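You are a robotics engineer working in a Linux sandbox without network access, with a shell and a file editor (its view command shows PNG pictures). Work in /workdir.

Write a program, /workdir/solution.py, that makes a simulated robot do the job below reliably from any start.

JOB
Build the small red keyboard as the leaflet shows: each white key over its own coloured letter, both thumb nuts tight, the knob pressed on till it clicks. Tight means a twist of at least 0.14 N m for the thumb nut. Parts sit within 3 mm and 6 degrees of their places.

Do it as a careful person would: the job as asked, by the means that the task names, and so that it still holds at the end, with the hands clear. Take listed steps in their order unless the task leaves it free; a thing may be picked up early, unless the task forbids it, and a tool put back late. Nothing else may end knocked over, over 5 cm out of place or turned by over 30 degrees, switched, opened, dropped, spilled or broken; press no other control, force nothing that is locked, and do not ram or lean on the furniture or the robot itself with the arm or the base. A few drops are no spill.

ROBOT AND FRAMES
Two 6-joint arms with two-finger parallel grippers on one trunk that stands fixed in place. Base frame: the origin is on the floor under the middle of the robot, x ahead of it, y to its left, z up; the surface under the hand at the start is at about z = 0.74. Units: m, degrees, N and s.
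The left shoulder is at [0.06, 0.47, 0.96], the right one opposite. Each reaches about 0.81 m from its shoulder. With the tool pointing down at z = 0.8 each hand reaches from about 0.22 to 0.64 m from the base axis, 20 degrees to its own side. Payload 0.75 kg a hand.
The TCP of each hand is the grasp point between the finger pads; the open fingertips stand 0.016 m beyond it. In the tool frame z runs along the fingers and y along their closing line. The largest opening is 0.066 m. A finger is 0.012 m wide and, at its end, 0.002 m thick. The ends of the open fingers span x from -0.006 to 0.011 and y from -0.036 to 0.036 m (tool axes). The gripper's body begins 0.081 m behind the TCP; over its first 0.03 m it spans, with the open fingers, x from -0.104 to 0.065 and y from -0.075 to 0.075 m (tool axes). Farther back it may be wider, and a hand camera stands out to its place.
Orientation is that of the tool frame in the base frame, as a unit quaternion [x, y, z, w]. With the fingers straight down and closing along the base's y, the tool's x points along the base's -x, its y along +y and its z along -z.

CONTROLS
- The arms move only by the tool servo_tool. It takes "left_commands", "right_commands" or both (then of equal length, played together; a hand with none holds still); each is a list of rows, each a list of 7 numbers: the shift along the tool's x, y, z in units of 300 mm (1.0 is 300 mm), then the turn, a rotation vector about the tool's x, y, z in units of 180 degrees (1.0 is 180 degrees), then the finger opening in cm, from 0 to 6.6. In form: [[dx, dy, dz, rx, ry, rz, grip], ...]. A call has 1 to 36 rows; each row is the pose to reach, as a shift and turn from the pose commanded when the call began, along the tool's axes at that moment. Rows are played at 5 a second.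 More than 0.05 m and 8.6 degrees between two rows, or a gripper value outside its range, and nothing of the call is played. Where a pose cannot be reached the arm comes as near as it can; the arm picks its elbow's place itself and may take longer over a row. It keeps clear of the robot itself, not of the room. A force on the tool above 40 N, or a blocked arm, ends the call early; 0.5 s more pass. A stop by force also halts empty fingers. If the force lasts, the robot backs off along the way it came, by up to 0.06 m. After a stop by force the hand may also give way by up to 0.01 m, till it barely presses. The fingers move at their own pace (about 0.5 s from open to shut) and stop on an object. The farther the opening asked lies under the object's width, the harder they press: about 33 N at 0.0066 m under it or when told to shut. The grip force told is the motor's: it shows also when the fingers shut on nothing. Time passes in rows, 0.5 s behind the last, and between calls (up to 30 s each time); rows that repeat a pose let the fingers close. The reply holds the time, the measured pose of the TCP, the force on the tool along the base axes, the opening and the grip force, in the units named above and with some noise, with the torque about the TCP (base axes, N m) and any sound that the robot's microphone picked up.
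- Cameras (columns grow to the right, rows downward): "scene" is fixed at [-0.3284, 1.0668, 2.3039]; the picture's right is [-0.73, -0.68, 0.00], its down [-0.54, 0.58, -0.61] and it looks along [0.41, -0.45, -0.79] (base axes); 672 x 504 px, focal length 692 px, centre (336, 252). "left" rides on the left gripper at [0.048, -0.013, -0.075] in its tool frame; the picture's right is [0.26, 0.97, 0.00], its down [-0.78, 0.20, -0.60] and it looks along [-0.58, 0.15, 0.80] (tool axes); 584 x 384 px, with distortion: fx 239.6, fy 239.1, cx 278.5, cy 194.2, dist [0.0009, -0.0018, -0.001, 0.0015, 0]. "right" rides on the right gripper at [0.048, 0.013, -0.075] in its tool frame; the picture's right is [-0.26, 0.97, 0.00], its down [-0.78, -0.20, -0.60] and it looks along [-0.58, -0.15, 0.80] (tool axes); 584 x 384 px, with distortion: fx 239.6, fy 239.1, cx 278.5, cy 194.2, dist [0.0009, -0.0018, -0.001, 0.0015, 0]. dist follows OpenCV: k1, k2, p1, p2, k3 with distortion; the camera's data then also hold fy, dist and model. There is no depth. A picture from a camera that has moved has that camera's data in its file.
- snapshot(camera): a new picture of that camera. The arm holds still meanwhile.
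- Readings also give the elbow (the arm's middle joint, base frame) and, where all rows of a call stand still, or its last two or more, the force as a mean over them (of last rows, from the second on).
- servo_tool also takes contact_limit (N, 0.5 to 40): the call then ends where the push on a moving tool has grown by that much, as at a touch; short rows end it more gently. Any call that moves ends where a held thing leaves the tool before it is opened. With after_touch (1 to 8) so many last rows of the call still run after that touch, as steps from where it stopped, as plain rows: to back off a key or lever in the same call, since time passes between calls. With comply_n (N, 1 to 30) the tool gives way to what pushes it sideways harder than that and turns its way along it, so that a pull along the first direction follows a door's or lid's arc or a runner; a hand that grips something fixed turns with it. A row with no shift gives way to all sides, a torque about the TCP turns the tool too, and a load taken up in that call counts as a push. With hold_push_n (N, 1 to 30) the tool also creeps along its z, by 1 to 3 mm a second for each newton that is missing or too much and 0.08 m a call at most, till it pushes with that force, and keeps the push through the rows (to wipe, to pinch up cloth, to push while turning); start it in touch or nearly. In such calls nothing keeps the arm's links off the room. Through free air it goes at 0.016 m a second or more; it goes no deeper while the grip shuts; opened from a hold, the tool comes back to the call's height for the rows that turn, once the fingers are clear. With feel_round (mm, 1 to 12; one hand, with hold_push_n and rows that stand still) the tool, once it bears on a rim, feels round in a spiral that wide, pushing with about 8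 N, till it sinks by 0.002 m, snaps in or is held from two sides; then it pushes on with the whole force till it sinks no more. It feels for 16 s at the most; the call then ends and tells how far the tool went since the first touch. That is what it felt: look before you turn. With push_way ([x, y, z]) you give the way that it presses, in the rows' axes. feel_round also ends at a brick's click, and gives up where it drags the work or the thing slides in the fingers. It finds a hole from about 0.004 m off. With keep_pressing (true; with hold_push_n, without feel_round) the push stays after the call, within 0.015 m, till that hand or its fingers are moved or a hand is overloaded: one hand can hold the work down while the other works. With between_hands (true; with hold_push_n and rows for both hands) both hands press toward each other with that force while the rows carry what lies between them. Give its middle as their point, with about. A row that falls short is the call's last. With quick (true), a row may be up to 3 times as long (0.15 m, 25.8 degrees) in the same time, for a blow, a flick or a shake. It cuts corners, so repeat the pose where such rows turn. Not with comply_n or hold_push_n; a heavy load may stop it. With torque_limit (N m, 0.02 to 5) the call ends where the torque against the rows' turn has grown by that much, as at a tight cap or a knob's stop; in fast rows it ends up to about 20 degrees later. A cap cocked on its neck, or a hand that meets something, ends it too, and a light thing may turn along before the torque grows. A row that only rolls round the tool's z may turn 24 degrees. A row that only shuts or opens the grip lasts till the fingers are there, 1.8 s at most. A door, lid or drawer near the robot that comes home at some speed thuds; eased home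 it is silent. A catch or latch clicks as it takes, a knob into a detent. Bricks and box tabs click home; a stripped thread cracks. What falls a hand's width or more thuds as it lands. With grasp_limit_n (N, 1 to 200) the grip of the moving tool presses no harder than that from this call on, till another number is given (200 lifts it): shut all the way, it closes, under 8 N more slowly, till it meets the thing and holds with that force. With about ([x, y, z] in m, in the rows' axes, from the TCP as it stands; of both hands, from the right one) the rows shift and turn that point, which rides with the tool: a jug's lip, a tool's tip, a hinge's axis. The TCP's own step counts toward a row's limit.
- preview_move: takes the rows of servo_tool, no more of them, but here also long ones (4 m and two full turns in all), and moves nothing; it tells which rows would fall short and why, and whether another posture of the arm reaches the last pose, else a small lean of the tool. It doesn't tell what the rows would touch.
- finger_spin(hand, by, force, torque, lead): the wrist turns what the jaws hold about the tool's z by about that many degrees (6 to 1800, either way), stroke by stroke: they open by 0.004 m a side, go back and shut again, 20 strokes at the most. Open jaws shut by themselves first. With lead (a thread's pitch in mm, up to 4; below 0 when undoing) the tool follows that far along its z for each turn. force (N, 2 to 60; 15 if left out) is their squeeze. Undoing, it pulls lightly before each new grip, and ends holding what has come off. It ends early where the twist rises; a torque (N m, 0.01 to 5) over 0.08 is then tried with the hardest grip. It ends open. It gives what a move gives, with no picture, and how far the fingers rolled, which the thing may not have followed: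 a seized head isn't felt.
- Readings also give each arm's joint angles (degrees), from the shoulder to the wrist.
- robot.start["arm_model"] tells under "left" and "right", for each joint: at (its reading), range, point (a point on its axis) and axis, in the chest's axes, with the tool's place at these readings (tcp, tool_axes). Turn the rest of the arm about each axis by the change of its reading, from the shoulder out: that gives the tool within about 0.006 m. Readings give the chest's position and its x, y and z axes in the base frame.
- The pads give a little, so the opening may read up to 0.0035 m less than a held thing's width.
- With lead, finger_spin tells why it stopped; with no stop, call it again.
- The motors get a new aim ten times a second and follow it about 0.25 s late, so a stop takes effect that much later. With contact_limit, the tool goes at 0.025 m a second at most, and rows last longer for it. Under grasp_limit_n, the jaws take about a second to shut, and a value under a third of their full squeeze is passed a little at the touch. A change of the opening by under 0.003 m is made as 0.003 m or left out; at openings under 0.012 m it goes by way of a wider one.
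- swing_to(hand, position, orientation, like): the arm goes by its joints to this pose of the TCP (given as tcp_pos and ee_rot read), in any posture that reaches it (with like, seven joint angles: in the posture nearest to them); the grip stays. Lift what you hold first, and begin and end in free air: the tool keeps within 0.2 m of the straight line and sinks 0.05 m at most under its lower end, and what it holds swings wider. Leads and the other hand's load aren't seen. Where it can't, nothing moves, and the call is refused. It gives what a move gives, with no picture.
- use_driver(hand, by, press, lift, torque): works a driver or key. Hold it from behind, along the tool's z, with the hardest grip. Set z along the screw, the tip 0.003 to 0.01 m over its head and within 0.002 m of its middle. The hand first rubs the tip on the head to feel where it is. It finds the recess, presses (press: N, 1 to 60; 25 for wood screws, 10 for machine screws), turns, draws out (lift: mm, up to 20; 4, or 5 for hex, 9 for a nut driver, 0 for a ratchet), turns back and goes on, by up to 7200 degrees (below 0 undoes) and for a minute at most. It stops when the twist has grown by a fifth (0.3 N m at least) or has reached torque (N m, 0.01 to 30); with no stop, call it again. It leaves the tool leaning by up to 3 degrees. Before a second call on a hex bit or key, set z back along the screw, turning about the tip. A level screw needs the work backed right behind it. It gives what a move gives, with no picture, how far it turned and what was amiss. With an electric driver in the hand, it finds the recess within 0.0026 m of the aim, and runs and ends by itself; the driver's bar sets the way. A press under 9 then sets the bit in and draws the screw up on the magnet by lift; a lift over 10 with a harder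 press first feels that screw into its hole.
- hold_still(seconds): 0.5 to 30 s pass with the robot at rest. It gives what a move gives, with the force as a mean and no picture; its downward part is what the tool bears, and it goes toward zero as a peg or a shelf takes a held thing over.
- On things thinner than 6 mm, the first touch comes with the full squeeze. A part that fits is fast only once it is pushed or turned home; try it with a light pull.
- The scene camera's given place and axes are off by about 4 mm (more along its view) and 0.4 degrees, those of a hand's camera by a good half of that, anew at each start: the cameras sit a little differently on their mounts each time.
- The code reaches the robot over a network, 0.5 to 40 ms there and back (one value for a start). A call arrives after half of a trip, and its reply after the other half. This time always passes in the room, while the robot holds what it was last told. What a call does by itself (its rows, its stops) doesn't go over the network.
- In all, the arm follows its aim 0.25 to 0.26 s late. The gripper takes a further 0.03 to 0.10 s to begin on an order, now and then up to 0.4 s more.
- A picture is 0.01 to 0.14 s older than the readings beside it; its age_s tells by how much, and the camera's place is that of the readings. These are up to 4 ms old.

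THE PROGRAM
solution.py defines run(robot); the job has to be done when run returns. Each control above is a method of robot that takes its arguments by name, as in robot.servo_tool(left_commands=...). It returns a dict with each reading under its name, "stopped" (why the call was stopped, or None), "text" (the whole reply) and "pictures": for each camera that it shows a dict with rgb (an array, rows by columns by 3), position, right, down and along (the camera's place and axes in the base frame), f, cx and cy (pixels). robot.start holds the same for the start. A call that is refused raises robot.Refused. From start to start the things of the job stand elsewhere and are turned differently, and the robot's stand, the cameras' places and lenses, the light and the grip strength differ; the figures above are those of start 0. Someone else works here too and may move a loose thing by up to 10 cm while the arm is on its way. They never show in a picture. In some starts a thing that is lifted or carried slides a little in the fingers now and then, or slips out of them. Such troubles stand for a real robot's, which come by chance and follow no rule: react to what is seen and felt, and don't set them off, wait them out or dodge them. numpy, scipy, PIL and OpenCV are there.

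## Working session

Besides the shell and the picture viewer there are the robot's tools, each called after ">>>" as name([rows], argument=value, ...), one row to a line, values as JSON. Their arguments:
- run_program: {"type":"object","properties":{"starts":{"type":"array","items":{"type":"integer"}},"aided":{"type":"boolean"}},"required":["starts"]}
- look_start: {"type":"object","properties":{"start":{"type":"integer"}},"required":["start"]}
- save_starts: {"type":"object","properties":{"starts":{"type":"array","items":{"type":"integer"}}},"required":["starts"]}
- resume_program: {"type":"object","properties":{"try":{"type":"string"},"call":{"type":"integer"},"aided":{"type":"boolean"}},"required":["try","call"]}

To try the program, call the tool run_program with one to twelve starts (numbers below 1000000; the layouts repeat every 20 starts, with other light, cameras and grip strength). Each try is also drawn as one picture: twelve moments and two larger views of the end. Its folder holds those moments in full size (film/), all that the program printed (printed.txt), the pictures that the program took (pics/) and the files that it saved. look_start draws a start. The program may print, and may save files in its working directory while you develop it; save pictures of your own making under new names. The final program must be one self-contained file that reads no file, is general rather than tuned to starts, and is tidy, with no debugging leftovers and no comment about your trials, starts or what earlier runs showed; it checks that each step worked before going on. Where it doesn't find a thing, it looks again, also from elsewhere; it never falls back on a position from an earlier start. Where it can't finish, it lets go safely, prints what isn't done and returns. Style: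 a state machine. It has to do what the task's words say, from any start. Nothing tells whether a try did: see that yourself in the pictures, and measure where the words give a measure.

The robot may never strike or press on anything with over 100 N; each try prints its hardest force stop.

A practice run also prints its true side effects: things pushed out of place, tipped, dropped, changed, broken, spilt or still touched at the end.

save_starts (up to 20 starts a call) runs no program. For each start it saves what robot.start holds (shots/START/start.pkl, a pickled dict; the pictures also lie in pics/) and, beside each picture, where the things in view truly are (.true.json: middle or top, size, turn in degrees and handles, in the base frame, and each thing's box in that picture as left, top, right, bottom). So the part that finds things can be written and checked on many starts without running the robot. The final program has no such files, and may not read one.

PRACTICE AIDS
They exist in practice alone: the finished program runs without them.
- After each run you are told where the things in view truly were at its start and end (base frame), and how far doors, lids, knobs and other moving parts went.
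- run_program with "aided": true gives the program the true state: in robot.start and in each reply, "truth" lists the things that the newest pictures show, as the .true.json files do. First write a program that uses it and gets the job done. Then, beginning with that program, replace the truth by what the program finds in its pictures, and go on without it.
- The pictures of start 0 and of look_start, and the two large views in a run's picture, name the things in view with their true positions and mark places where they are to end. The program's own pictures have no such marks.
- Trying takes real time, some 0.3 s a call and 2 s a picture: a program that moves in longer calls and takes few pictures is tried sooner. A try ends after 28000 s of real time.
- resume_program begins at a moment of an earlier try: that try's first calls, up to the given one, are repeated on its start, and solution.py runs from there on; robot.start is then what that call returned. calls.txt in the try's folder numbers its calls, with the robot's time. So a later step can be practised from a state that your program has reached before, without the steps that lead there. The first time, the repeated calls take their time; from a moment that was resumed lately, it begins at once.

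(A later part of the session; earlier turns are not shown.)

```bash
cd /workdir; cat src/70_planner.py; cat src/50_arm.py
```

```text
# ---------------------------------------------------------------------------
# Planning: how to grip a part, and where to set it down to grip it anew.
# ---------------------------------------------------------------------------

def hand_points(opening):
    """Points on the fingers and the palm in the tool's frame, and the room that each needs round it."""
    fingers = [(x, side * (opening / 2 + y), 16 - 74 * share)
               for share in (0, 0.07, 0.15, 0.25, 0.4, 0.6, 1) for side in (1, -1)
               for x in np.linspace(-6 - 25 * share, 11 + 13 * share, 4) for y in (0, 2 + 31 * share)]
    return np.vstack([fingers, PALM]), np.r_[np.zeros(len(fingers)), np.full(len(PALM), 7.0)]


class Grasp:
    """The tool's pose in a part's frame. With a fitting grasp the part can go to its seat."""

    def __init__(self, tips, width, slack, cost, fitting):
        self.tool, self.width, self.opening = tips @ DOWN @ shift(*-TIP), width, width + 2 * slack
        self.cost, self.fitting = cost + (7 - slack) / 6, fitting


def long_grasps(kind, depth, balance, sections):
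    """Grasps across sections (y, left, right, height) of a part with its weight at y = balance.

    The rail's place in the fingers can be told only with the camera over one of its holes.
    """
    for section, side, pitch, flip, slack in product(sections, range(0, 360, 90), range(-30, 31, 15), (90, -90), (7, 4)):
        y, left, right, height = section
        fitting = side == pitch == 0 and (kind != 'rail' or y * np.sign(flip) < -60)
        width, thickness = (height, right - left) if side % 180 else (right - left, height)
        tips_height = max(thickness - depth, 3.5) + abs(pitch) / 10
        tips = (shift((left + right) / 2, y, height / 2) @ turn(Y, side) @ shift(z=tips_height - thickness / 2)
                @ turn(X, pitch) @ turn(Z, flip))
        grasp = Grasp(tips, width, slack, abs(y - balance) / 50 + abs(pitch) / 40, fitting)
        if apply(inverse(grasp.tool), BODIES[kind].corners)[:, 2].min() > -55:
            yield grasp


def round_grasps(middle, width):
    for pitch, slack in product(range(-165, 181, 15), (7, 4)):
        yield Grasp(shift(z=middle) @ turn(X, pitch) @ shift(z=-4) @ turn(Z, 90), width, slack, abs(pitch) / 90, pitch == 0)


GRASPS = {
    'black': list(long_grasps('black', 14.5, -8, [(y, -5.7, 5.7, 31) for y in (-24, -8, 6)])),
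    'rail': list(long_grasps('rail', 10, 0, [(y, -10.8, 10.8, 14) for y in (-65, -20, 20, 65)])),
    'nut': list(round_grasps(8, 22.5)), 'knob': list(round_grasps(11, 20)),
    **{note: list(long_grasps(note, 7, -20, [(y, -HEAD, HEAD, 20) for y in (-52, -30)]
                              + [(y, *TAILS[note], 20) for y in (3, 25, 48)])) for note in NOTES}}


def symmetries(kind):
    return np.array([turn(Z, yaw) for yaw in range(0, 360, 15 if kind in ROUND else 180 if kind == 'rail' else 360)])


class Relief:
    """How much level room there is beside some things, at any height."""

    SIZE = np.array([700, 1500])

    def __init__(self, centre, scene):
        self.origin = centre[:2] - self.SIZE / 2
        self.heights = np.full(self.SIZE, TABLE, np.float32)
        solids = [apply(T, piece.corners) for body, T in scene for piece in body.pieces if piece.edges != 'top']
        for corners in sorted(solids, key=lambda corners: corners[:, 2].max()):
            outline = cv2.convexHull(np.int32((corners[:, :2] - self.origin).round())[:, ::-1].copy())
            cv2.fillConvexPoly(self.heights, outline, 2.0 * round(corners[:, 2].max() / 2))
        self.levels = np.unique(self.heights)
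        self.maps = np.array([np.clip(self.distance(self.heights < level) - self.distance(self.heights >= level), -60, 60)
                              for level in np.r_[self.levels, np.inf]], np.float16)

    @staticmethod
    def distance(mask):
        return cv2.distanceTransform(np.uint8(mask), cv2.DIST_L2, 5)

    def cells(self, points):
        return tuple(np.moveaxis(np.clip((points[..., :2] - self.origin).round(), 0, self.SIZE - 1).astype(int), -1, 0))

    def room(self, points, under):
        """From each point to the nearest thing that comes up to so far under it; negative inside."""
        return self.maps[(np.searchsorted(self.levels, points[..., 2] - under), *self.cells(points))].astype(float)

    def highest(self, point, radius):
        return self.heights[self.cells(level_grid(point, radius, 1))].max()


class Plan:
    """Which arm grips a part how; rest is where it is set down, or None if it goes to its seat."""

    def __init__(self, cost, arm, grasp, symmetry, rest=None):
        self.cost, self.arm, self.grasp, self.symmetry, self.rest = cost, arm, grasp, symmetry, rest


class Planner:
    REGRIP_COST = 3.0

    def __init__(self, bench, thing, seat, failed):
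        self.bench, self.thing, self.seat, self.failed = bench, thing, seat, failed
        self.grasps, self.turns = GRASPS[thing.kind], symmetries(thing.kind)
        self.relief = Relief(bench.case.middle, bench.scene(thing) + scene_of(bench.boards))
        self.places = None

    def strain(self, arm, tools):
        """The cost of some poses for an arm: near its full stretch, near the leaflet, or with the wrist wound up."""
        spare = arm.chain.spare_reach(shift(z=HOVER) @ tools)
        wound = 1 - (tools[:, :2, 0] * unit(arm.chain.shoulder[:2] - tools[:, :2, 3])).sum(1)
        cost = 2 * (1 - spare / 40).clip(0) ** 2 + 0.25 * wound ** 2 + self.bench.overreach(tools) / 8
        return np.where(spare > 7, cost, np.inf)

    def costs(self, arm, grasp, poses, least_room):
        """The cost of having the hand at a grasp, for each of some poses of the part."""
        tools = poses @ grasp.tool
        costs = np.where((tools[:, 2, 2] < -0.45) & (np.abs(tools[:, 2, 1]) < 0.35), 4 * np.abs(tools[:, 2, 1]), np.inf)
        chosen = np.isfinite(costs) & (arm.chain.spare_reach(tools) > 7)
        points, needs = hand_points(grasp.opening) if chosen.any() else (np.zeros((1, 3)), 0)
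        room = (self.relief.room(apply_each(tools[chosen], points), 1.5 + needs) - 1.5 * needs).min(1)
        crowding = np.where(room > least_room, 2 * (1 - room / 6).clip(0) ** 2, np.inf)
        costs[chosen] += grasp.cost + 1.5 * self.failed.count(grasp) + crowding + self.strain(arm, tools[chosen])
        return np.where(chosen, costs, np.inf)

    def picks(self, arms, grasps):
        """The ways to pick the part up, the cheapest first."""
        poses = self.thing.pose @ self.turns
        plans = [Plan(cost, arm, grasp, symmetry) for arm, grasp in product(arms, grasps)
                 for cost, symmetry in zip(self.costs(arm, grasp, poses, -3), self.turns) if np.isfinite(cost)]
        return (plan for plan in sorted(plans, key=lambda plan: plan.cost)
                if plan.arm.reaches(self.thing.pose @ plan.symmetry @ plan.grasp.tool))

    def fitting(self):
        """The grasps with which the left arm can bring the part to its seat, and what that costs."""
        left, grasps = self.bench.left, [grasp for grasp in self.grasps if grasp.fitting]
        if self.thing.kind in ROUND:
            return dict.fromkeys(grasps, 0.0)
        tools = {grasp: self.bench.case.pose @ shift(z=10) @ self.seat @ grasp.tool for grasp in grasps}
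        return {grasp: self.strain(left, T[None])[0] for grasp, T in tools.items() if left.reaches(T)}

    def free_poses(self, attitude):
        """The poses, so turned, in which the part has level and known ground under it and room round it."""
        bench, body, kind = self.bench, self.thing.body, self.thing.kind
        centre = np.r_[bench.case.middle[0] - 40, 0.5 * self.thing.middle[1].clip(0), TABLE]
        spots = level_grid(centre, 240, 10).reshape(-1, 3)
        known = np.vstack([apply(thing.pose, thing.body.corners) for thing in bench.boards + [bench.case]])
        bounds = ConvexHull(known[:, :2]).equations
        spots = spots[((spots[:, :2] @ bounds[:, :2].T + bounds[:, 2]).max(1) < -15) & (spots[:, 0] < bench.case.middle[0] + 70)]
        spots[:, 2] += BOARD * bench.on_boards(spots)
        spots = spots[self.relief.room(spots, -2) > 12]
        poses = []
        for yaw in range(0, 360, 15):
            T = resting(kind, (0, 0), 0, turn(Z, yaw) @ attitude)
            outline = apply(T, body.points[::3]) * (1, 1, 0)
            foot = spots[:, None] + 0.7 * outline[::3]
            level = (bench.on_boards(foot) == (spots[:, 2:] > TABLE)).all(1)
            room = self.relief.room(spots[:, None] + outline, -2).min(1)
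            poses += [(shift(*spot) @ T, (1 - gap / 16).clip(0) ** 2) for spot, gap in zip(spots[level], room[level]) if gap > 4]
        return np.array([T for T, _ in poses]).reshape(-1, 4, 4), np.array([cost for _, cost in poses])

    def rests(self):
        """For each attitude to set the part down in: the poses, and what it costs to go on from there."""
        if self.places is None:
            is_round, fitting = self.thing.kind in ROUND, self.fitting()
            poses, costs = self.free_poses(np.eye(4))
            onward = [cost + self.costs(self.bench.left, grasp, poses, 1) for grasp, cost in fitting.items()]
            costs = costs + np.min(onward + [np.full(len(poses), np.inf)], axis=0)
            best = np.argsort(costs)[:min(1200, np.isfinite(costs).sum())]
            self.places = [(poses[best] @ resting(self.thing.kind, (0, 0), 0, turn(X, lean)), costs[best] + abs(lean) / 12)
                           if lean else (poses[best], costs[best]) for lean in ((0, 20, -20, 40, -40) if is_round else (0,))]
            if self.thing.pose[2, 2] < 0.7 and self.thing.pose[2, 1] < 0.9:
                poses, costs = self.free_poses(turn(X, 90))
                onward = [self.costs(arm, grasp, poses, 4) for arm, grasp in product(self.bench.arms, self.grasps)
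                          if -0.9 < grasp.tool[2, 2] < -0.7 and grasp.tool[1, 2] < 0 and grasp.opening > grasp.width + 10]
                self.places.append((poses, costs + np.min(onward, axis=0) + 2 * self.REGRIP_COST))
        return self.places

    def with_rest(self, plan):
        """A pick, with the best place to set the part down from it; or None."""
        options = []
        for poses, onward in self.rests():
            way = np.linalg.norm(poses[:, :3, 3] - self.thing.middle, axis=1)
            costs = onward + self.costs(plan.arm, plan.grasp, poses, 1) + way / 400
            options += [(costs[i], poses[i]) for i in np.argsort(costs)[:6] if np.isfinite(costs[i])]
        for cost, rest in sorted(options, key=lambda option: option[0]):
            if plan.arm.reaches(rest @ plan.grasp.tool):
                return Plan(plan.cost + cost + self.REGRIP_COST, plan.arm, plan.grasp, plan.symmetry, rest)
        return None

    def best(self):
        """The cheapest plan, or None."""
        fitting, plans = self.fitting(), []
        for plan in self.picks([self.bench.left], fitting):
            plans.append(Plan(plan.cost + fitting[plan.grasp], plan.arm, plan.grasp, plan.symmetry))
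        if min([plan.cost for plan in plans], default=np.inf) > self.REGRIP_COST + 1:
            cheapest = {}
            for plan in self.picks(self.bench.arms, self.grasps):
                cheapest.setdefault((plan.arm, plan.grasp), plan)
            plans += filter(None, map(self.with_rest, list(cheapest.values())[:50]))
        return min(plans, key=lambda plan: plan.cost, default=None)


# ---------------------------------------------------------------------------
# The arms. Their joints read off by small constant angles, which pictures of
# the case reveal, and rest short of their aim by what friction holds back.
# ---------------------------------------------------------------------------

JOINTS = [0, 1, 3, 4, 5, 6]
DOWN = turn(Y, 180)
FRICTION = np.radians([0.25, 0.52, 0.38, 0.08, 0.1, 0.28])
RUN_UP = np.radians([0.7, -1.3, -0.9, -1.7, 2.2, 2.0])
EASING = (1, 1, 0.5, 0.25, 0.12, 0.06, 0.03, 0)
FULLY_OPEN, EMPTY_GAP, HOVER = 66.0, 5.0, 35.0
TWIST_WEIGHT = np.r_[np.ones(3), np.full(3, 200.0 ** 2)]


class Trouble(Exception):
    """A step went otherwise than planned."""


class Stopped(Trouble):
    """An arm did not get to the end of a move."""


def read_pose(axes, position):
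    return pose(Rotation.from_matrix(np.array(axes, float).T).as_matrix(), 1000 * np.array(position))


def camera_of(data):
    return read_pose([data['right'], data['down'], data['along']], data['position'])


def finger_body(gap):
    """The fingers in the tool's frame, as the hand's camera sees them."""
    def ring(corners, z, side):
        return [(x, side * (gap / 2 + y), z) for x, y in corners[::side]]

    blade = [(-31, 8), (16, 6.5), (24.5, 34), (-31, 34)], -58, [(-3.5, 0.2), (10, 0.2), (10, 2.3), (-3.5, 2.3)], 16.3
    knuckle = [(0, 8), (24, 8), (24, 31), (0, 31)], -58, [(0, 8), (25, 8), (25, 31), (0, 31)], -41
    return Body([Piece(ring(*part[:2], side), ring(*part[2:], side), 'finger', edges=None)
                 for part, side in product((blade, knuckle), (1, -1))])


class Chain:
    """An arm's kinematics."""

    def __init__(self, start, side):
        model, chest = start['arm_model'][side], read_pose(start['chest axes'], start['chest position'])
        self.zero, self.limits = (np.radians(np.array(model[key])[JOINTS]) for key in ('at', 'range'))
        self.points = apply(chest, 1000 * np.array(model['point'])[JOINTS])
        self.axes = unit(np.array(model['axis'])[JOINTS]) @ chest[:3, :3].T
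        self.tool = chest @ read_pose(model['tool_axes'], model['tcp'])
        shoulder, elbow, wrist = self.points[[1, 2, 4]]
        self.shoulder, self.wrist = shoulder, apply(inverse(self.tool), wrist)
        self.span = np.linalg.norm(elbow - shoulder) + np.linalg.norm(wrist - elbow)

    def forward(self, joints):
        """The tool's pose and its Jacobian."""
        R, at, axes, points = np.eye(3), np.zeros(3), [], []
        for axis, point, angle in zip(self.axes, self.points, joints - self.zero):
            axes.append(R @ axis)
            points.append(R @ point + at)
            R = R @ rotation(axis * angle)
            at = points[-1] - R @ point
        T = pose(R, at) @ self.tool
        return T, np.vstack([np.cross(axes, T[:3, 3] - points).T, np.transpose(axes)])

    def at(self, joints):
        return self.forward(joints)[0]

    def spare_reach(self, T):
        return self.span - np.linalg.norm(T[..., :3, :] @ np.r_[self.wrist, 1] - self.shoulder, axis=-1)

    def solve(self, T, near=None):
        """The joints for a pose of the tool, or None."""
        if near is None:
            swing = heading(apply(T, self.wrist) - self.shoulder) - heading(self.points[4] - self.shoulder)
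            near = np.radians([np.degrees(self.zero[0]) + wrapped(swing) * self.axes[0, 2], 30, 60, 0, 80, 0])
            here, J = self.forward(near)
            near[5] = np.radians(heading(here[:3, :3].T @ T[:3, 0])) * (J[3:, 5] @ here[:3, 2])
            joints = self.solve(T, near)
            return None if joints is None else np.r_[joints[:5], np.radians(wrapped(np.degrees(joints[5])))]
        joints = np.array(near)
        for _ in range(25):
            here, J = self.forward(joints)
            miss = np.r_[T[:3, 3] - here[:3, 3], cv2.Rodrigues(T[:3, :3] @ here[:3, :3].T)[0].ravel()]
            step = np.linalg.solve(J.T @ (J * TWIST_WEIGHT[:, None]) + 1e-2 * np.eye(6), J.T @ (TWIST_WEIGHT * miss))
            joints += step * min(1, 0.4 / (np.abs(step).max() + 1e-12))
            if np.abs(step).max() < 1e-4:
                return joints if np.abs(miss[:3]).max() < 0.3 else None
        return None


class Arm:
    def __init__(self, robot, side):
        self.robot, self.side = robot, side
        self.chain = Chain(robot.start, side)
        self.offsets, self.opening = np.zeros(6), FULLY_OPEN
        self.load, self.held = None, np.eye(4)
        self.read(robot.start)
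        self.aim = self.joints.copy()
        self.told_mount = inverse(self.chain.at(self.joints)) @ camera_of(robot.start['pictures'][side])
        self.mount = self.told_mount

    def read(self, reply):
        """Take in a reply; the joint angles are sharpened by the more finely given pose."""
        self.reply = reply
        joints = np.radians(np.array(self.reading('joint angles'))[JOINTS])
        here, J = self.chain.forward(joints)
        told = pose(Rotation.from_quat(self.reading('ee_rot')).as_matrix(), 1000 * np.array(self.reading('tcp_pos')))
        miss = np.r_[told[:3, 3] - here[:3, 3], rotation_vector(told @ here.T)]
        weight = stiffness(0.12, 0.05)
        self.joints = joints + np.linalg.solve(J.T @ weight @ J + np.eye(6) / np.radians(0.04) ** 2, J.T @ weight @ miss)
        self.gap = 1000 * self.reading('finger_gap')
        if self.load:
            self.load.pose = self.tool @ self.held

    def reading(self, name):
        return self.reply[f'{self.side}_{name}']

    @property
    def tool(self):
        return self.chain.at(self.joints + self.offsets)

    def posture(self, T, spare=7.0):
        """Joint readings that put the tool at T, well away from limits and singular postures; or None."""
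        joints = self.chain.solve(T) if self.chain.spare_reach(T) > spare else None
        if joints is None:
            return None
        joints = joints - self.offsets
        room = np.minimum(joints - self.chain.limits[:, 0], self.chain.limits[:, 1] - joints).min()
        return joints if room > np.radians(2) and joints[4] > np.radians(20) else None

    def reaches(self, T):
        """Whether the tool gets to a pose from above."""
        return all(self.posture(shift(z=height) @ T, 5) is not None for height in (0, HOVER))

    def rolled(self, T, degrees):
        """The pose T, turned about the tool's z so that the last joint reads so much."""
        joints = self.chain.solve(T)
        if joints is None:
            raise Trouble('a pose is out of reach')
        return self.chain.at(np.r_[joints[:5], np.radians(degrees) + self.offsets[5]])

    def line(self, first, last, pace):
        """Joint readings along a straight line between two postures, pace mm apart."""
        ends = [self.chain.at(joints)[:3, 3] for joints in (first, last)]
        change = last - first
        swing = np.abs(change[[0, 3, 5]]).sum() + abs(change[[1, 2, 4]].sum())
        count = int(max(np.linalg.norm(ends[1] - ends[0]), np.degrees(swing) * 5) / pace) + 1
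        path = []
        for share in np.arange(1, count) / count:
            joints = first + share * change
            straight = self.chain.solve(pose(self.chain.at(joints), ends[0] + share * (ends[1] - ends[0])), joints)
            path.append(joints if straight is None else straight)
        return path + [last]

    def aims_for(self, path):
        """Aims that lead a path by each joint's friction, at most a row apart; and which joints move."""
        aims, before, lean = [self.aim], self.joints, np.zeros(6)
        for joints in path:
            moving = np.abs(joints - before) > np.radians(0.1)
            lean, before = np.where(moving, np.sign(joints - before), lean), np.where(moving, joints, before)
            distance, angle = apart(self.chain.at(aims[-1]), self.chain.at(joints + lean * FRICTION))
            aims += list(np.linspace(aims[-1], joints + lean * FRICTION, int(max(distance / 44, angle / 7.8)) + 2)[1:])
        return aims[1:], lean != 0

    def follow(self, path, learn=1.0, **options):
        """Play a path of joint readings; learn is the share of the final miss that later moves allow for."""
        aims, moved = self.aims_for(path)
        while aims:
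            origin, rows = inverse(self.chain.at(self.aim)), []
            while aims and len(rows) < 19:
                self.aim = aims.pop(0)
                twist = to_twist(origin @ self.chain.at(self.aim))
                rows.append([*map(float, twist[:3] / 300), *map(float, twist[3:] / np.pi), self.opening / 10])
            if not self.play(rows + rows[-1:], **options):
                raise Stopped(f'the {self.side} arm was stopped: {self.reply["stopped"] or "out of reach"}')
        self.aim = self.aim + learn * moved * (self.joints - path[-1])

    def play(self, rows, **options):
        """One servo call; tells whether it ran to its end."""
        self.read(self.robot.servo_tool(**{f'{self.side}_commands': rows}, **options))
        short = self.reply['stopped'] or any('out of reach' in key for key in self.reply)
        self.aim = self.joints if short else self.aim
        if self.load and self.gap < EMPTY_GAP:
            raise Trouble('the part has slipped from the fingers')
        return not short

    def joints_for(self, T):
        joints = self.posture(T, spare=2.0)
        if joints is None:
            raise Trouble('a pose is out of reach')
        return joints

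    def move(self, *poses, pace=32.0, learn=1.0, **options):
        path = [self.joints]
        for T in poses:
            path += self.line(path[-1], self.joints_for(T), pace)
        self.follow(path[1:], learn, **options)

    def off(self, T, guides):
        """How far sideways the worst of some points of the tool's frame is from where T has it."""
        return np.linalg.norm((apply(self.tool, guides) - apply(T, guides))[:, :2], axis=1).max()

    def settle(self, T, guides, tolerance):
        """Ease down to a pose, always the same way, until the joints' scatter leaves the guides within tolerance."""
        joints = self.joints_for(T)
        for attempt in range(14):
            self.follow([joints + share * RUN_UP for share in EASING], learn=0.4 + 0.4 / (1 + attempt))
            if self.off(T, guides) < tolerance * (1 + attempt / 10) and abs(self.tool[2, 3] - T[2, 3]) < 1.5:
                return
        raise Trouble('the hand does not come to rest where it should')

    def relax(self):
        """Aim at where the joints are, so that they do not creep on when the arm is shaken."""
        self.follow([self.joints], learn=0)

    def roll(self, degrees, step, **options):
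        """Turn the last joint alone, clockwise seen from above; tells whether it went all the way."""
        turns = np.linspace(0, degrees, int(abs(degrees) / step) + 2)[1:]
        rows = [[0.0] * 5 + [float(angle / 180), self.opening / 10] for angle in turns]
        self.aim = self.aim - np.radians(degrees) * np.eye(6)[5]
        return self.play(rows + rows[-1:], **options)

    def roll_to(self, degrees):
        if abs(np.degrees(self.joints[5]) - degrees) > 5:
            self.roll(np.degrees(self.joints[5]) - degrees, 23)

    def push(self, force):
        """Press along the tool's z; tells whether something snapped in."""
        self.play([[0.0] * 6 + [self.opening / 10]] * 15, hold_push_n=force)
        self.aim = self.joints
        return any(sound in str(self.reply.get('heard')) for sound in ('snap', 'click'))

    def grip(self, opening, **options):
        self.opening = float(np.clip(opening, 0, FULLY_OPEN))
        self.play([[0.0] * 6 + [self.opening / 10]] * 3, **options)

    def look(self):
        self.read(self.robot.hold_still(seconds=0.5))
        picture = Picture(self.robot.snapshot(camera=self.side)['pictures'][self.side], np.eye(4))
        picture.arm, picture.joints, picture.fingers = self, self.joints, finger_body(self.gap)
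        return self.placed(picture)

    def placed(self, picture):
        """Give a picture the place that the present calibration puts it at."""
        picture.tool = self.chain.at(picture.joints + self.offsets)
        picture.camera, picture.hidden = picture.tool @ self.mount, [(picture.fingers, picture.tool)]
        return picture

    def viewpoint(self, target, yaw, tilt, distance):
        """The tool's pose that shows a point in the part of the picture that the fingers leave free."""
        R = turn(Z, yaw) @ turn(Y, tilt) @ DOWN
        return shift(*target) @ R @ shift(*-apply(self.mount, distance * unit(np.array([0, -0.3, 1]))))
```

```bash
cd /workdir; cat src/10_geometry.py src/20_shapes.py src/25_parts.py
```

```text
from collections import Counter
from contextlib import suppress
from itertools import product

import cv2
import numpy as np
from scipy import ndimage
from scipy.optimize import least_squares
from scipy.spatial import ConvexHull
from scipy.spatial.transform import Rotation

# ---------------------------------------------------------------------------
# Geometry. Lengths are in mm; a pose is a 4 x 4 matrix.
# ---------------------------------------------------------------------------

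X, Y, Z = np.eye(3)


def unit(v):
    return v / np.maximum(np.linalg.norm(v, axis=-1, keepdims=True), 1e-12)


def rotation(vector):
    return cv2.Rodrigues(np.asarray(vector, float))[0]


def rotation_vector(matrix):
    return Rotation.from_matrix(matrix[:3, :3]).as_rotvec()


def pose(turned=np.eye(3), at=(0, 0, 0)):
    result = np.eye(4)
    result[:3, :3], result[:3, 3] = turned[:3, :3], at
    return result


def shift(x=0.0, y=0.0, z=0.0):
    return pose(at=(x, y, z))


def turn(axis, degrees):
    return pose(rotation(np.asarray(axis) * np.radians(degrees)))


def inverse(T):
    return pose(T[:3, :3].T, -T[:3, :3].T @ T[:3, 3])


def apply(T, points):
    return np.asarray(points, float) @ T[:3, :3].T + T[:3, 3]


def apply_each(poses, points):
    return np.asarray(points, float) @ poses[:, :3, :3].swapaxes(1, 2) + poses[:, None, :3, 3]


def from_twist(twist):
    return pose(rotation(twist[3:]), twist[:3])


def to_twist(T):
    return np.r_[T[:3, 3], rotation_vector(T)]


def degrees_between(a, b):
    return np.degrees(np.arccos(np.clip(unit(a) @ unit(b), -1, 1)))


def heading(v):
    return np.degrees(np.arctan2(v[1], v[0]))


def wrapped(degrees):
    return (degrees + 180) % 360 - 180


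def apart(A, B):
    """Distance and angle between two poses."""
    twist = to_twist(inverse(A) @ B)
    return np.linalg.norm(twist[:3]), np.degrees(np.linalg.norm(twist[3:]))


def between(A, B, share):
    return A @ from_twist(share * to_twist(inverse(A) @ B))


def carried(information, T):
    """Information on a pose, as it bears on a frame that rides with it at T."""
    R = T[:3, :3]
    adjoint = np.block([[R, np.cross(T[:3, 3], R.T).T], [np.zeros((3, 3)), R]])
    return adjoint.T @ information @ adjoint


def stiffness(mm, degrees):
    """Information matrix of a pose known to within these deviations along and about its axes."""
    return np.diag(1 / np.r_[np.broadcast_to(mm, 3), np.radians(np.broadcast_to(degrees, 3))] ** 2)


# ---------------------------------------------------------------------------
# Shapes: bodies made of convex pieces, with points along their edges.
# ---------------------------------------------------------------------------

PAINTS = {
    'table': (85, 85, 68), 'board': (150, 110, 65), 'finger': (45, 42, 40), 'hole': (20, 16, 12), 'ivory': (205, 190, 165),
    'ebony': (38, 33, 29), 'sheen': (110, 82, 55), 'walnut': (105, 66, 42), 'lacquer': (135, 40, 30), 'felt': (42, 62, 42),
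    'brass': (135, 90, 18), 'steel': (110, 95, 80),
    'C': (170, 40, 36), 'D': (205, 100, 36), 'E': (220, 170, 45), 'F': (75, 140, 55),
    'G': (45, 140, 125), 'A': (55, 85, 150), 'B': (125, 65, 135), "C'": (205, 115, 125),
}
PAINT_INDEX = {name: i for i, name in enumerate(PAINTS)}
PAINT_COLOURS = np.array(list(PAINTS.values()), float)
GLOSS = np.array([80.0 * (name in ('ebony', 'brass')) for name in PAINTS])
EDGE_SPACING = 2.5


class Piece:
    """A convex solid between two rings of corners, both counter-clockwise seen from the upper one."""

    def __init__(self, lower, upper, paint, round_=False, edges='all'):
        self.lower, self.upper = np.asarray(lower, float), np.asarray(upper, float)
        self.paint, self.round, self.edges = paint, round_, edges
        self.corners = np.vstack([self.lower, self.upper])
        planes = ConvexHull(self.corners).equations
        self.planes = planes[np.unique(planes.round(4) + 0.0, axis=0, return_index=True)[1]]
        self.middle = self.corners.mean(0)
        self.radius = np.linalg.norm(self.corners - self.middle, axis=1).max()

    def moved(self, T):
        return Piece(apply(T, self.lower), apply(T, self.upper), self.paint, self.round, self.edges)

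    def edge_points(self):
        """Rows of point, direction, the normals of both faces, whether it shows only as outline, length, size."""
        if self.edges is None:
            return []
        low, up = self.lower, self.upper
        next_low, next_up = np.roll(low, -1, 0), np.roll(up, -1, 0)
        sides = unit(np.cross(next_up - low, up - next_low))
        top, bottom = unit(np.cross(up, next_up).sum(0)), -unit(np.cross(low, next_low).sum(0))
        lines = []
        for i, side in enumerate(sides):
            lines.append((up[i], next_up[i], top, side if self.edges == 'all' else top, False))
            if self.edges == 'all':
                lines += [(low[i], next_low[i], bottom, side, False), (low[i], up[i], sides[i - 1], side, self.round)]
        rows = []
        for a, b, one, other, outline in lines:
            length = np.linalg.norm(b - a)
            count = int(length / EDGE_SPACING + 0.73) or 1
            rows += [np.r_[a + (b - a) * (k + 0.5) / count, (b - a) / length, one, other, outline, length / count,
                           self.radius] for k in range(count)]
        return rows


def rectangle(x0, x1, y0, y1, z):
    return [(x0, y0, z), (x1, y0, z), (x1, y1, z), (x0, y1, z)]


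def circle(x, y, z, radius, sides):
    angles = np.arange(sides) * 2 * np.pi / sides
    radius = radius / np.cos(np.pi / sides)
    return np.c_[x + radius * np.cos(angles), y + radius * np.sin(angles), np.full(sides, z)]


def box(x0, x1, y0, y1, z0, z1, paint, edges='all'):
    return Piece(rectangle(x0, x1, y0, y1, z0), rectangle(x0, x1, y0, y1, z1), paint, edges=edges)


def cone(x, y, z0, z1, r0, r1, paint, sides=24):
    return Piece(circle(x, y, z0, r0, sides), circle(x, y, z1, r1, sides), paint, round_=True)


def spot(x, y, z, radius, paint, sides=20):
    """A flat round mark on a level face."""
    return Piece(circle(x, y, z - 0.1, radius, sides), circle(x, y, z + 0.03, radius, sides), paint, edges='top')


def square_spot(x, y, z, half, paint):
    return box(x - half, x + half, y - half, y + half, z - 0.1, z + 0.03, paint, edges='top')


class Body:
    """Pieces that make one thing; relief is how far below its top its outline is best looked for."""

    def __init__(self, pieces, relief=2.0):
        self.pieces, self.relief, self.paint = pieces, relief, pieces[0].paint
        rows = np.array([row for piece in self.pieces for row in piece.edge_points()]).reshape(-1, 15)
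        self.points, self.directions = rows[:, 0:3], rows[:, 3:6]
        self.normals = rows[:, 6:12].reshape(-1, 2, 3)
        self.outline, self.lengths, self.tiny = rows[:, 12] > 0, rows[:, 13], rows[:, 14] < 2
        self.corners = np.vstack([piece.corners for piece in self.pieces])
        self.low, self.high = self.corners.min(0), self.corners.max(0)
        self.centre = (self.low + self.high) / 2
        self.core = self.points - 3.5 * unit(self.normals.sum(1))
        self.middles = np.array([piece.middle for piece in self.pieces])
        self.radii = np.array([piece.radius for piece in self.pieces])

    def depth_inside(self, points):
        """How deep points (in the body's frame) lie in it; negative outside."""
        return np.max([-(points @ p.planes[:, :3].T + p.planes[:, 3]).max(1) for p in self.pieces], axis=0)


def cast(origin, rays, scene):
    """Follow unit rays into a list of (body, pose). Gives distance, paint, normal and the body's index."""
    distance, paint = np.full(len(rays), np.inf), np.zeros(len(rays), int)
    normal, owner = np.zeros((len(rays), 3)), np.full(len(rays), -1)
    for index, (body, T) in enumerate(scene):
        start, ways = apply(inverse(T), origin), rays @ T[:3, :3]
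        offsets = body.middles - start
        near = (offsets ** 2).sum(1)[:, None] - (offsets @ ways.T) ** 2 < body.radii[:, None] ** 2
        for piece, chosen in zip(body.pieces, near):
            chosen = np.flatnonzero(chosen)
            if not len(chosen):
                continue
            slope = ways[chosen] @ piece.planes[:, :3].T + 1e-12
            reach = -(piece.planes[:, :3] @ start + piece.planes[:, 3]) / slope
            entering = np.where(slope < 0, reach, -np.inf)
            face, entry = entering.argmax(1), entering.max(1)
            hit = (entry > 0) & (entry < np.where(slope > 0, reach, np.inf).min(1)) & (entry < distance[chosen])
            chosen = chosen[hit]
            distance[chosen], paint[chosen], owner[chosen] = entry[hit], PAINT_INDEX[piece.paint], index
            normal[chosen] = piece.planes[face[hit], :3] @ T[:3, :3].T
    return distance, paint, normal, owner


# ---------------------------------------------------------------------------
# The kit. In the case's frame x runs along the key row, y to the rear and z up
# from the table. A part's frame has the same axes when the part is in place.
# ---------------------------------------------------------------------------

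TABLE, BOARD = 740.0, 6.0
BED, DECK = 15.5, 35.7
PIN_ROW, STUD_SPAN, SHAFT = 36.5, 108.0, (50.0, 75.5)
NOTES = ('C', 'D', 'E', 'F', 'G', 'A', 'B', "C'")
WHITE_PLACES = dict(zip(NOTES, (np.arange(8) - 3.5) * 23.5))
BLACK_PLACES = (-73.1, -44.4, -2.6, 23.5, 49.6)
HEAD = 11.1
TAILS = {'C': (-HEAD, 1.8), 'D': (-7.1, 7.1), 'E': (-1.8, HEAD), 'F': (-HEAD, 1.8),
         'G': (-7.1, 4.45), 'A': (-4.45, 7.1), 'B': (-1.8, HEAD), "C'": (-HEAD, HEAD)}


def case_body():
    pieces = [box(-119.5, 119.5, -97.2, 97.2, 0, 15.1, 'lacquer', edges=None),
              box(-95.2, 95.2, -89.5, 49.5, 14, BED, 'felt', edges=None),
              box(-95.25, 95.25, -97.2, -89.5, 14, 21, 'lacquer'),
              box(-95.25, 95.25, 49.5, 97.1, 14, DECK, 'lacquer'),
              box(-119.15, -95.25, -97.2, 96.3, 15.1, DECK, 'walnut'),
              box(95.25, 119.15, -97.2, 96.3, 15.1, DECK, 'walnut'),
              cone(*SHAFT, 39, 48.2, 2.9, 2.9, 'steel', 12),
              Piece(circle(0, 0, DECK, 5.45, 6), circle(0, 0, 39, 5.45, 6), 'steel').moved(shift(*SHAFT) @ turn(Z, 30))]
    pieces += [cone(x, PIN_ROW, DECK, 57.5, 2.4, 2.4, 'steel', 12) for x in (-STUD_SPAN, STUD_SPAN)]
    pieces += [spot(x, -73.6, BED, 8.6, note) for note, x in WHITE_PLACES.items()]
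    pieces += [spot(-84.1 + 5.02 * i, 61.35 + 5.02 * j, 35.9, 1.2, 'hole', 6) for i in range(10) for j in range(6)]
    return Body(pieces, relief=28)


def white_key_body(note):
    left, right = TAILS[note]
    return Body([box(-HEAD, HEAD, -67.5, -19.5, 0, 20, 'ivory'), box(left, right, -19.5, 67.5, 0, 20, 'ivory'),
                 spot(0, -53.5, 20, 8.5, note), square_spot((left + right) / 2, 56.5, 20, 1.9, 'hole')])


def black_key_body():
    return Body([box(-5.7, 5.7, -42.6, 42.2, 0, 20, 'ebony'), square_spot(0, 31.5, 20, 1.9, 'hole'),
                 Piece(rectangle(-5.7, 5.7, -42.6, 18.6, 20), rectangle(-5.15, 5.15, -37, 18.6, 31.1), 'ebony')], relief=3)


def rail_body():
    return Body([box(-10.8, 10.8, -118.9, 118.9, 0, 14, 'walnut')]
                + [spot(0, y, 14, 2.95, 'hole', 12) for y in (-STUD_SPAN, STUD_SPAN)])


def nut_body():
    return Body([cone(0, 0, 3.1, 13, 11.4, 11.4, 'brass'), cone(0, 0, 0, 3.1, 4.7, 4.7, 'brass', 12),
                 spot(0, 0, 13, 2.45, 'hole', 12)], relief=4)


def knob_body():
    return Body([cone(0, 0, 2, 19.6, 10.4, 9.5, 'ivory'), cone(0, 0, 0, 2, 12.9, 12.9, 'ivory')], relief=7)


BODIES = {'case': case_body(), 'board': Body([box(-145, 145, -102.2, 102.2, 1, BOARD, 'board')], relief=0),
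          'black': black_key_body(), 'rail': rail_body(), 'nut': nut_body(), 'knob': knob_body(),
          **{note: white_key_body(note) for note in NOTES}}

ROUND = ('nut', 'knob')


class Thing:
    """Something on the table, and where it is believed to be; a built-in part has a seat in the case."""

    def __init__(self, kind, T):
        self.kind, self.pose, self.seat = kind, T, None

    @property
    def body(self):
        return BODIES[self.kind]

    @property
    def middle(self):
        return apply(self.pose, self.body.centre)

    @property
    def top(self):
        return apply(self.pose, self.body.corners)[:, 2].max()

    def overlaps(self, other):
        return any(a.body.depth_inside(apply(inverse(a.pose) @ b.pose, b.body.core)).max() > 0
                   for a, b in ((self, other), (other, self)))


def scene_of(things):
    return [(thing.body, thing.pose) for thing in things]


def levelled(T):
    return shift(*T[:2, 3], TABLE) @ turn(Z, heading(T[:3, 0]))
```

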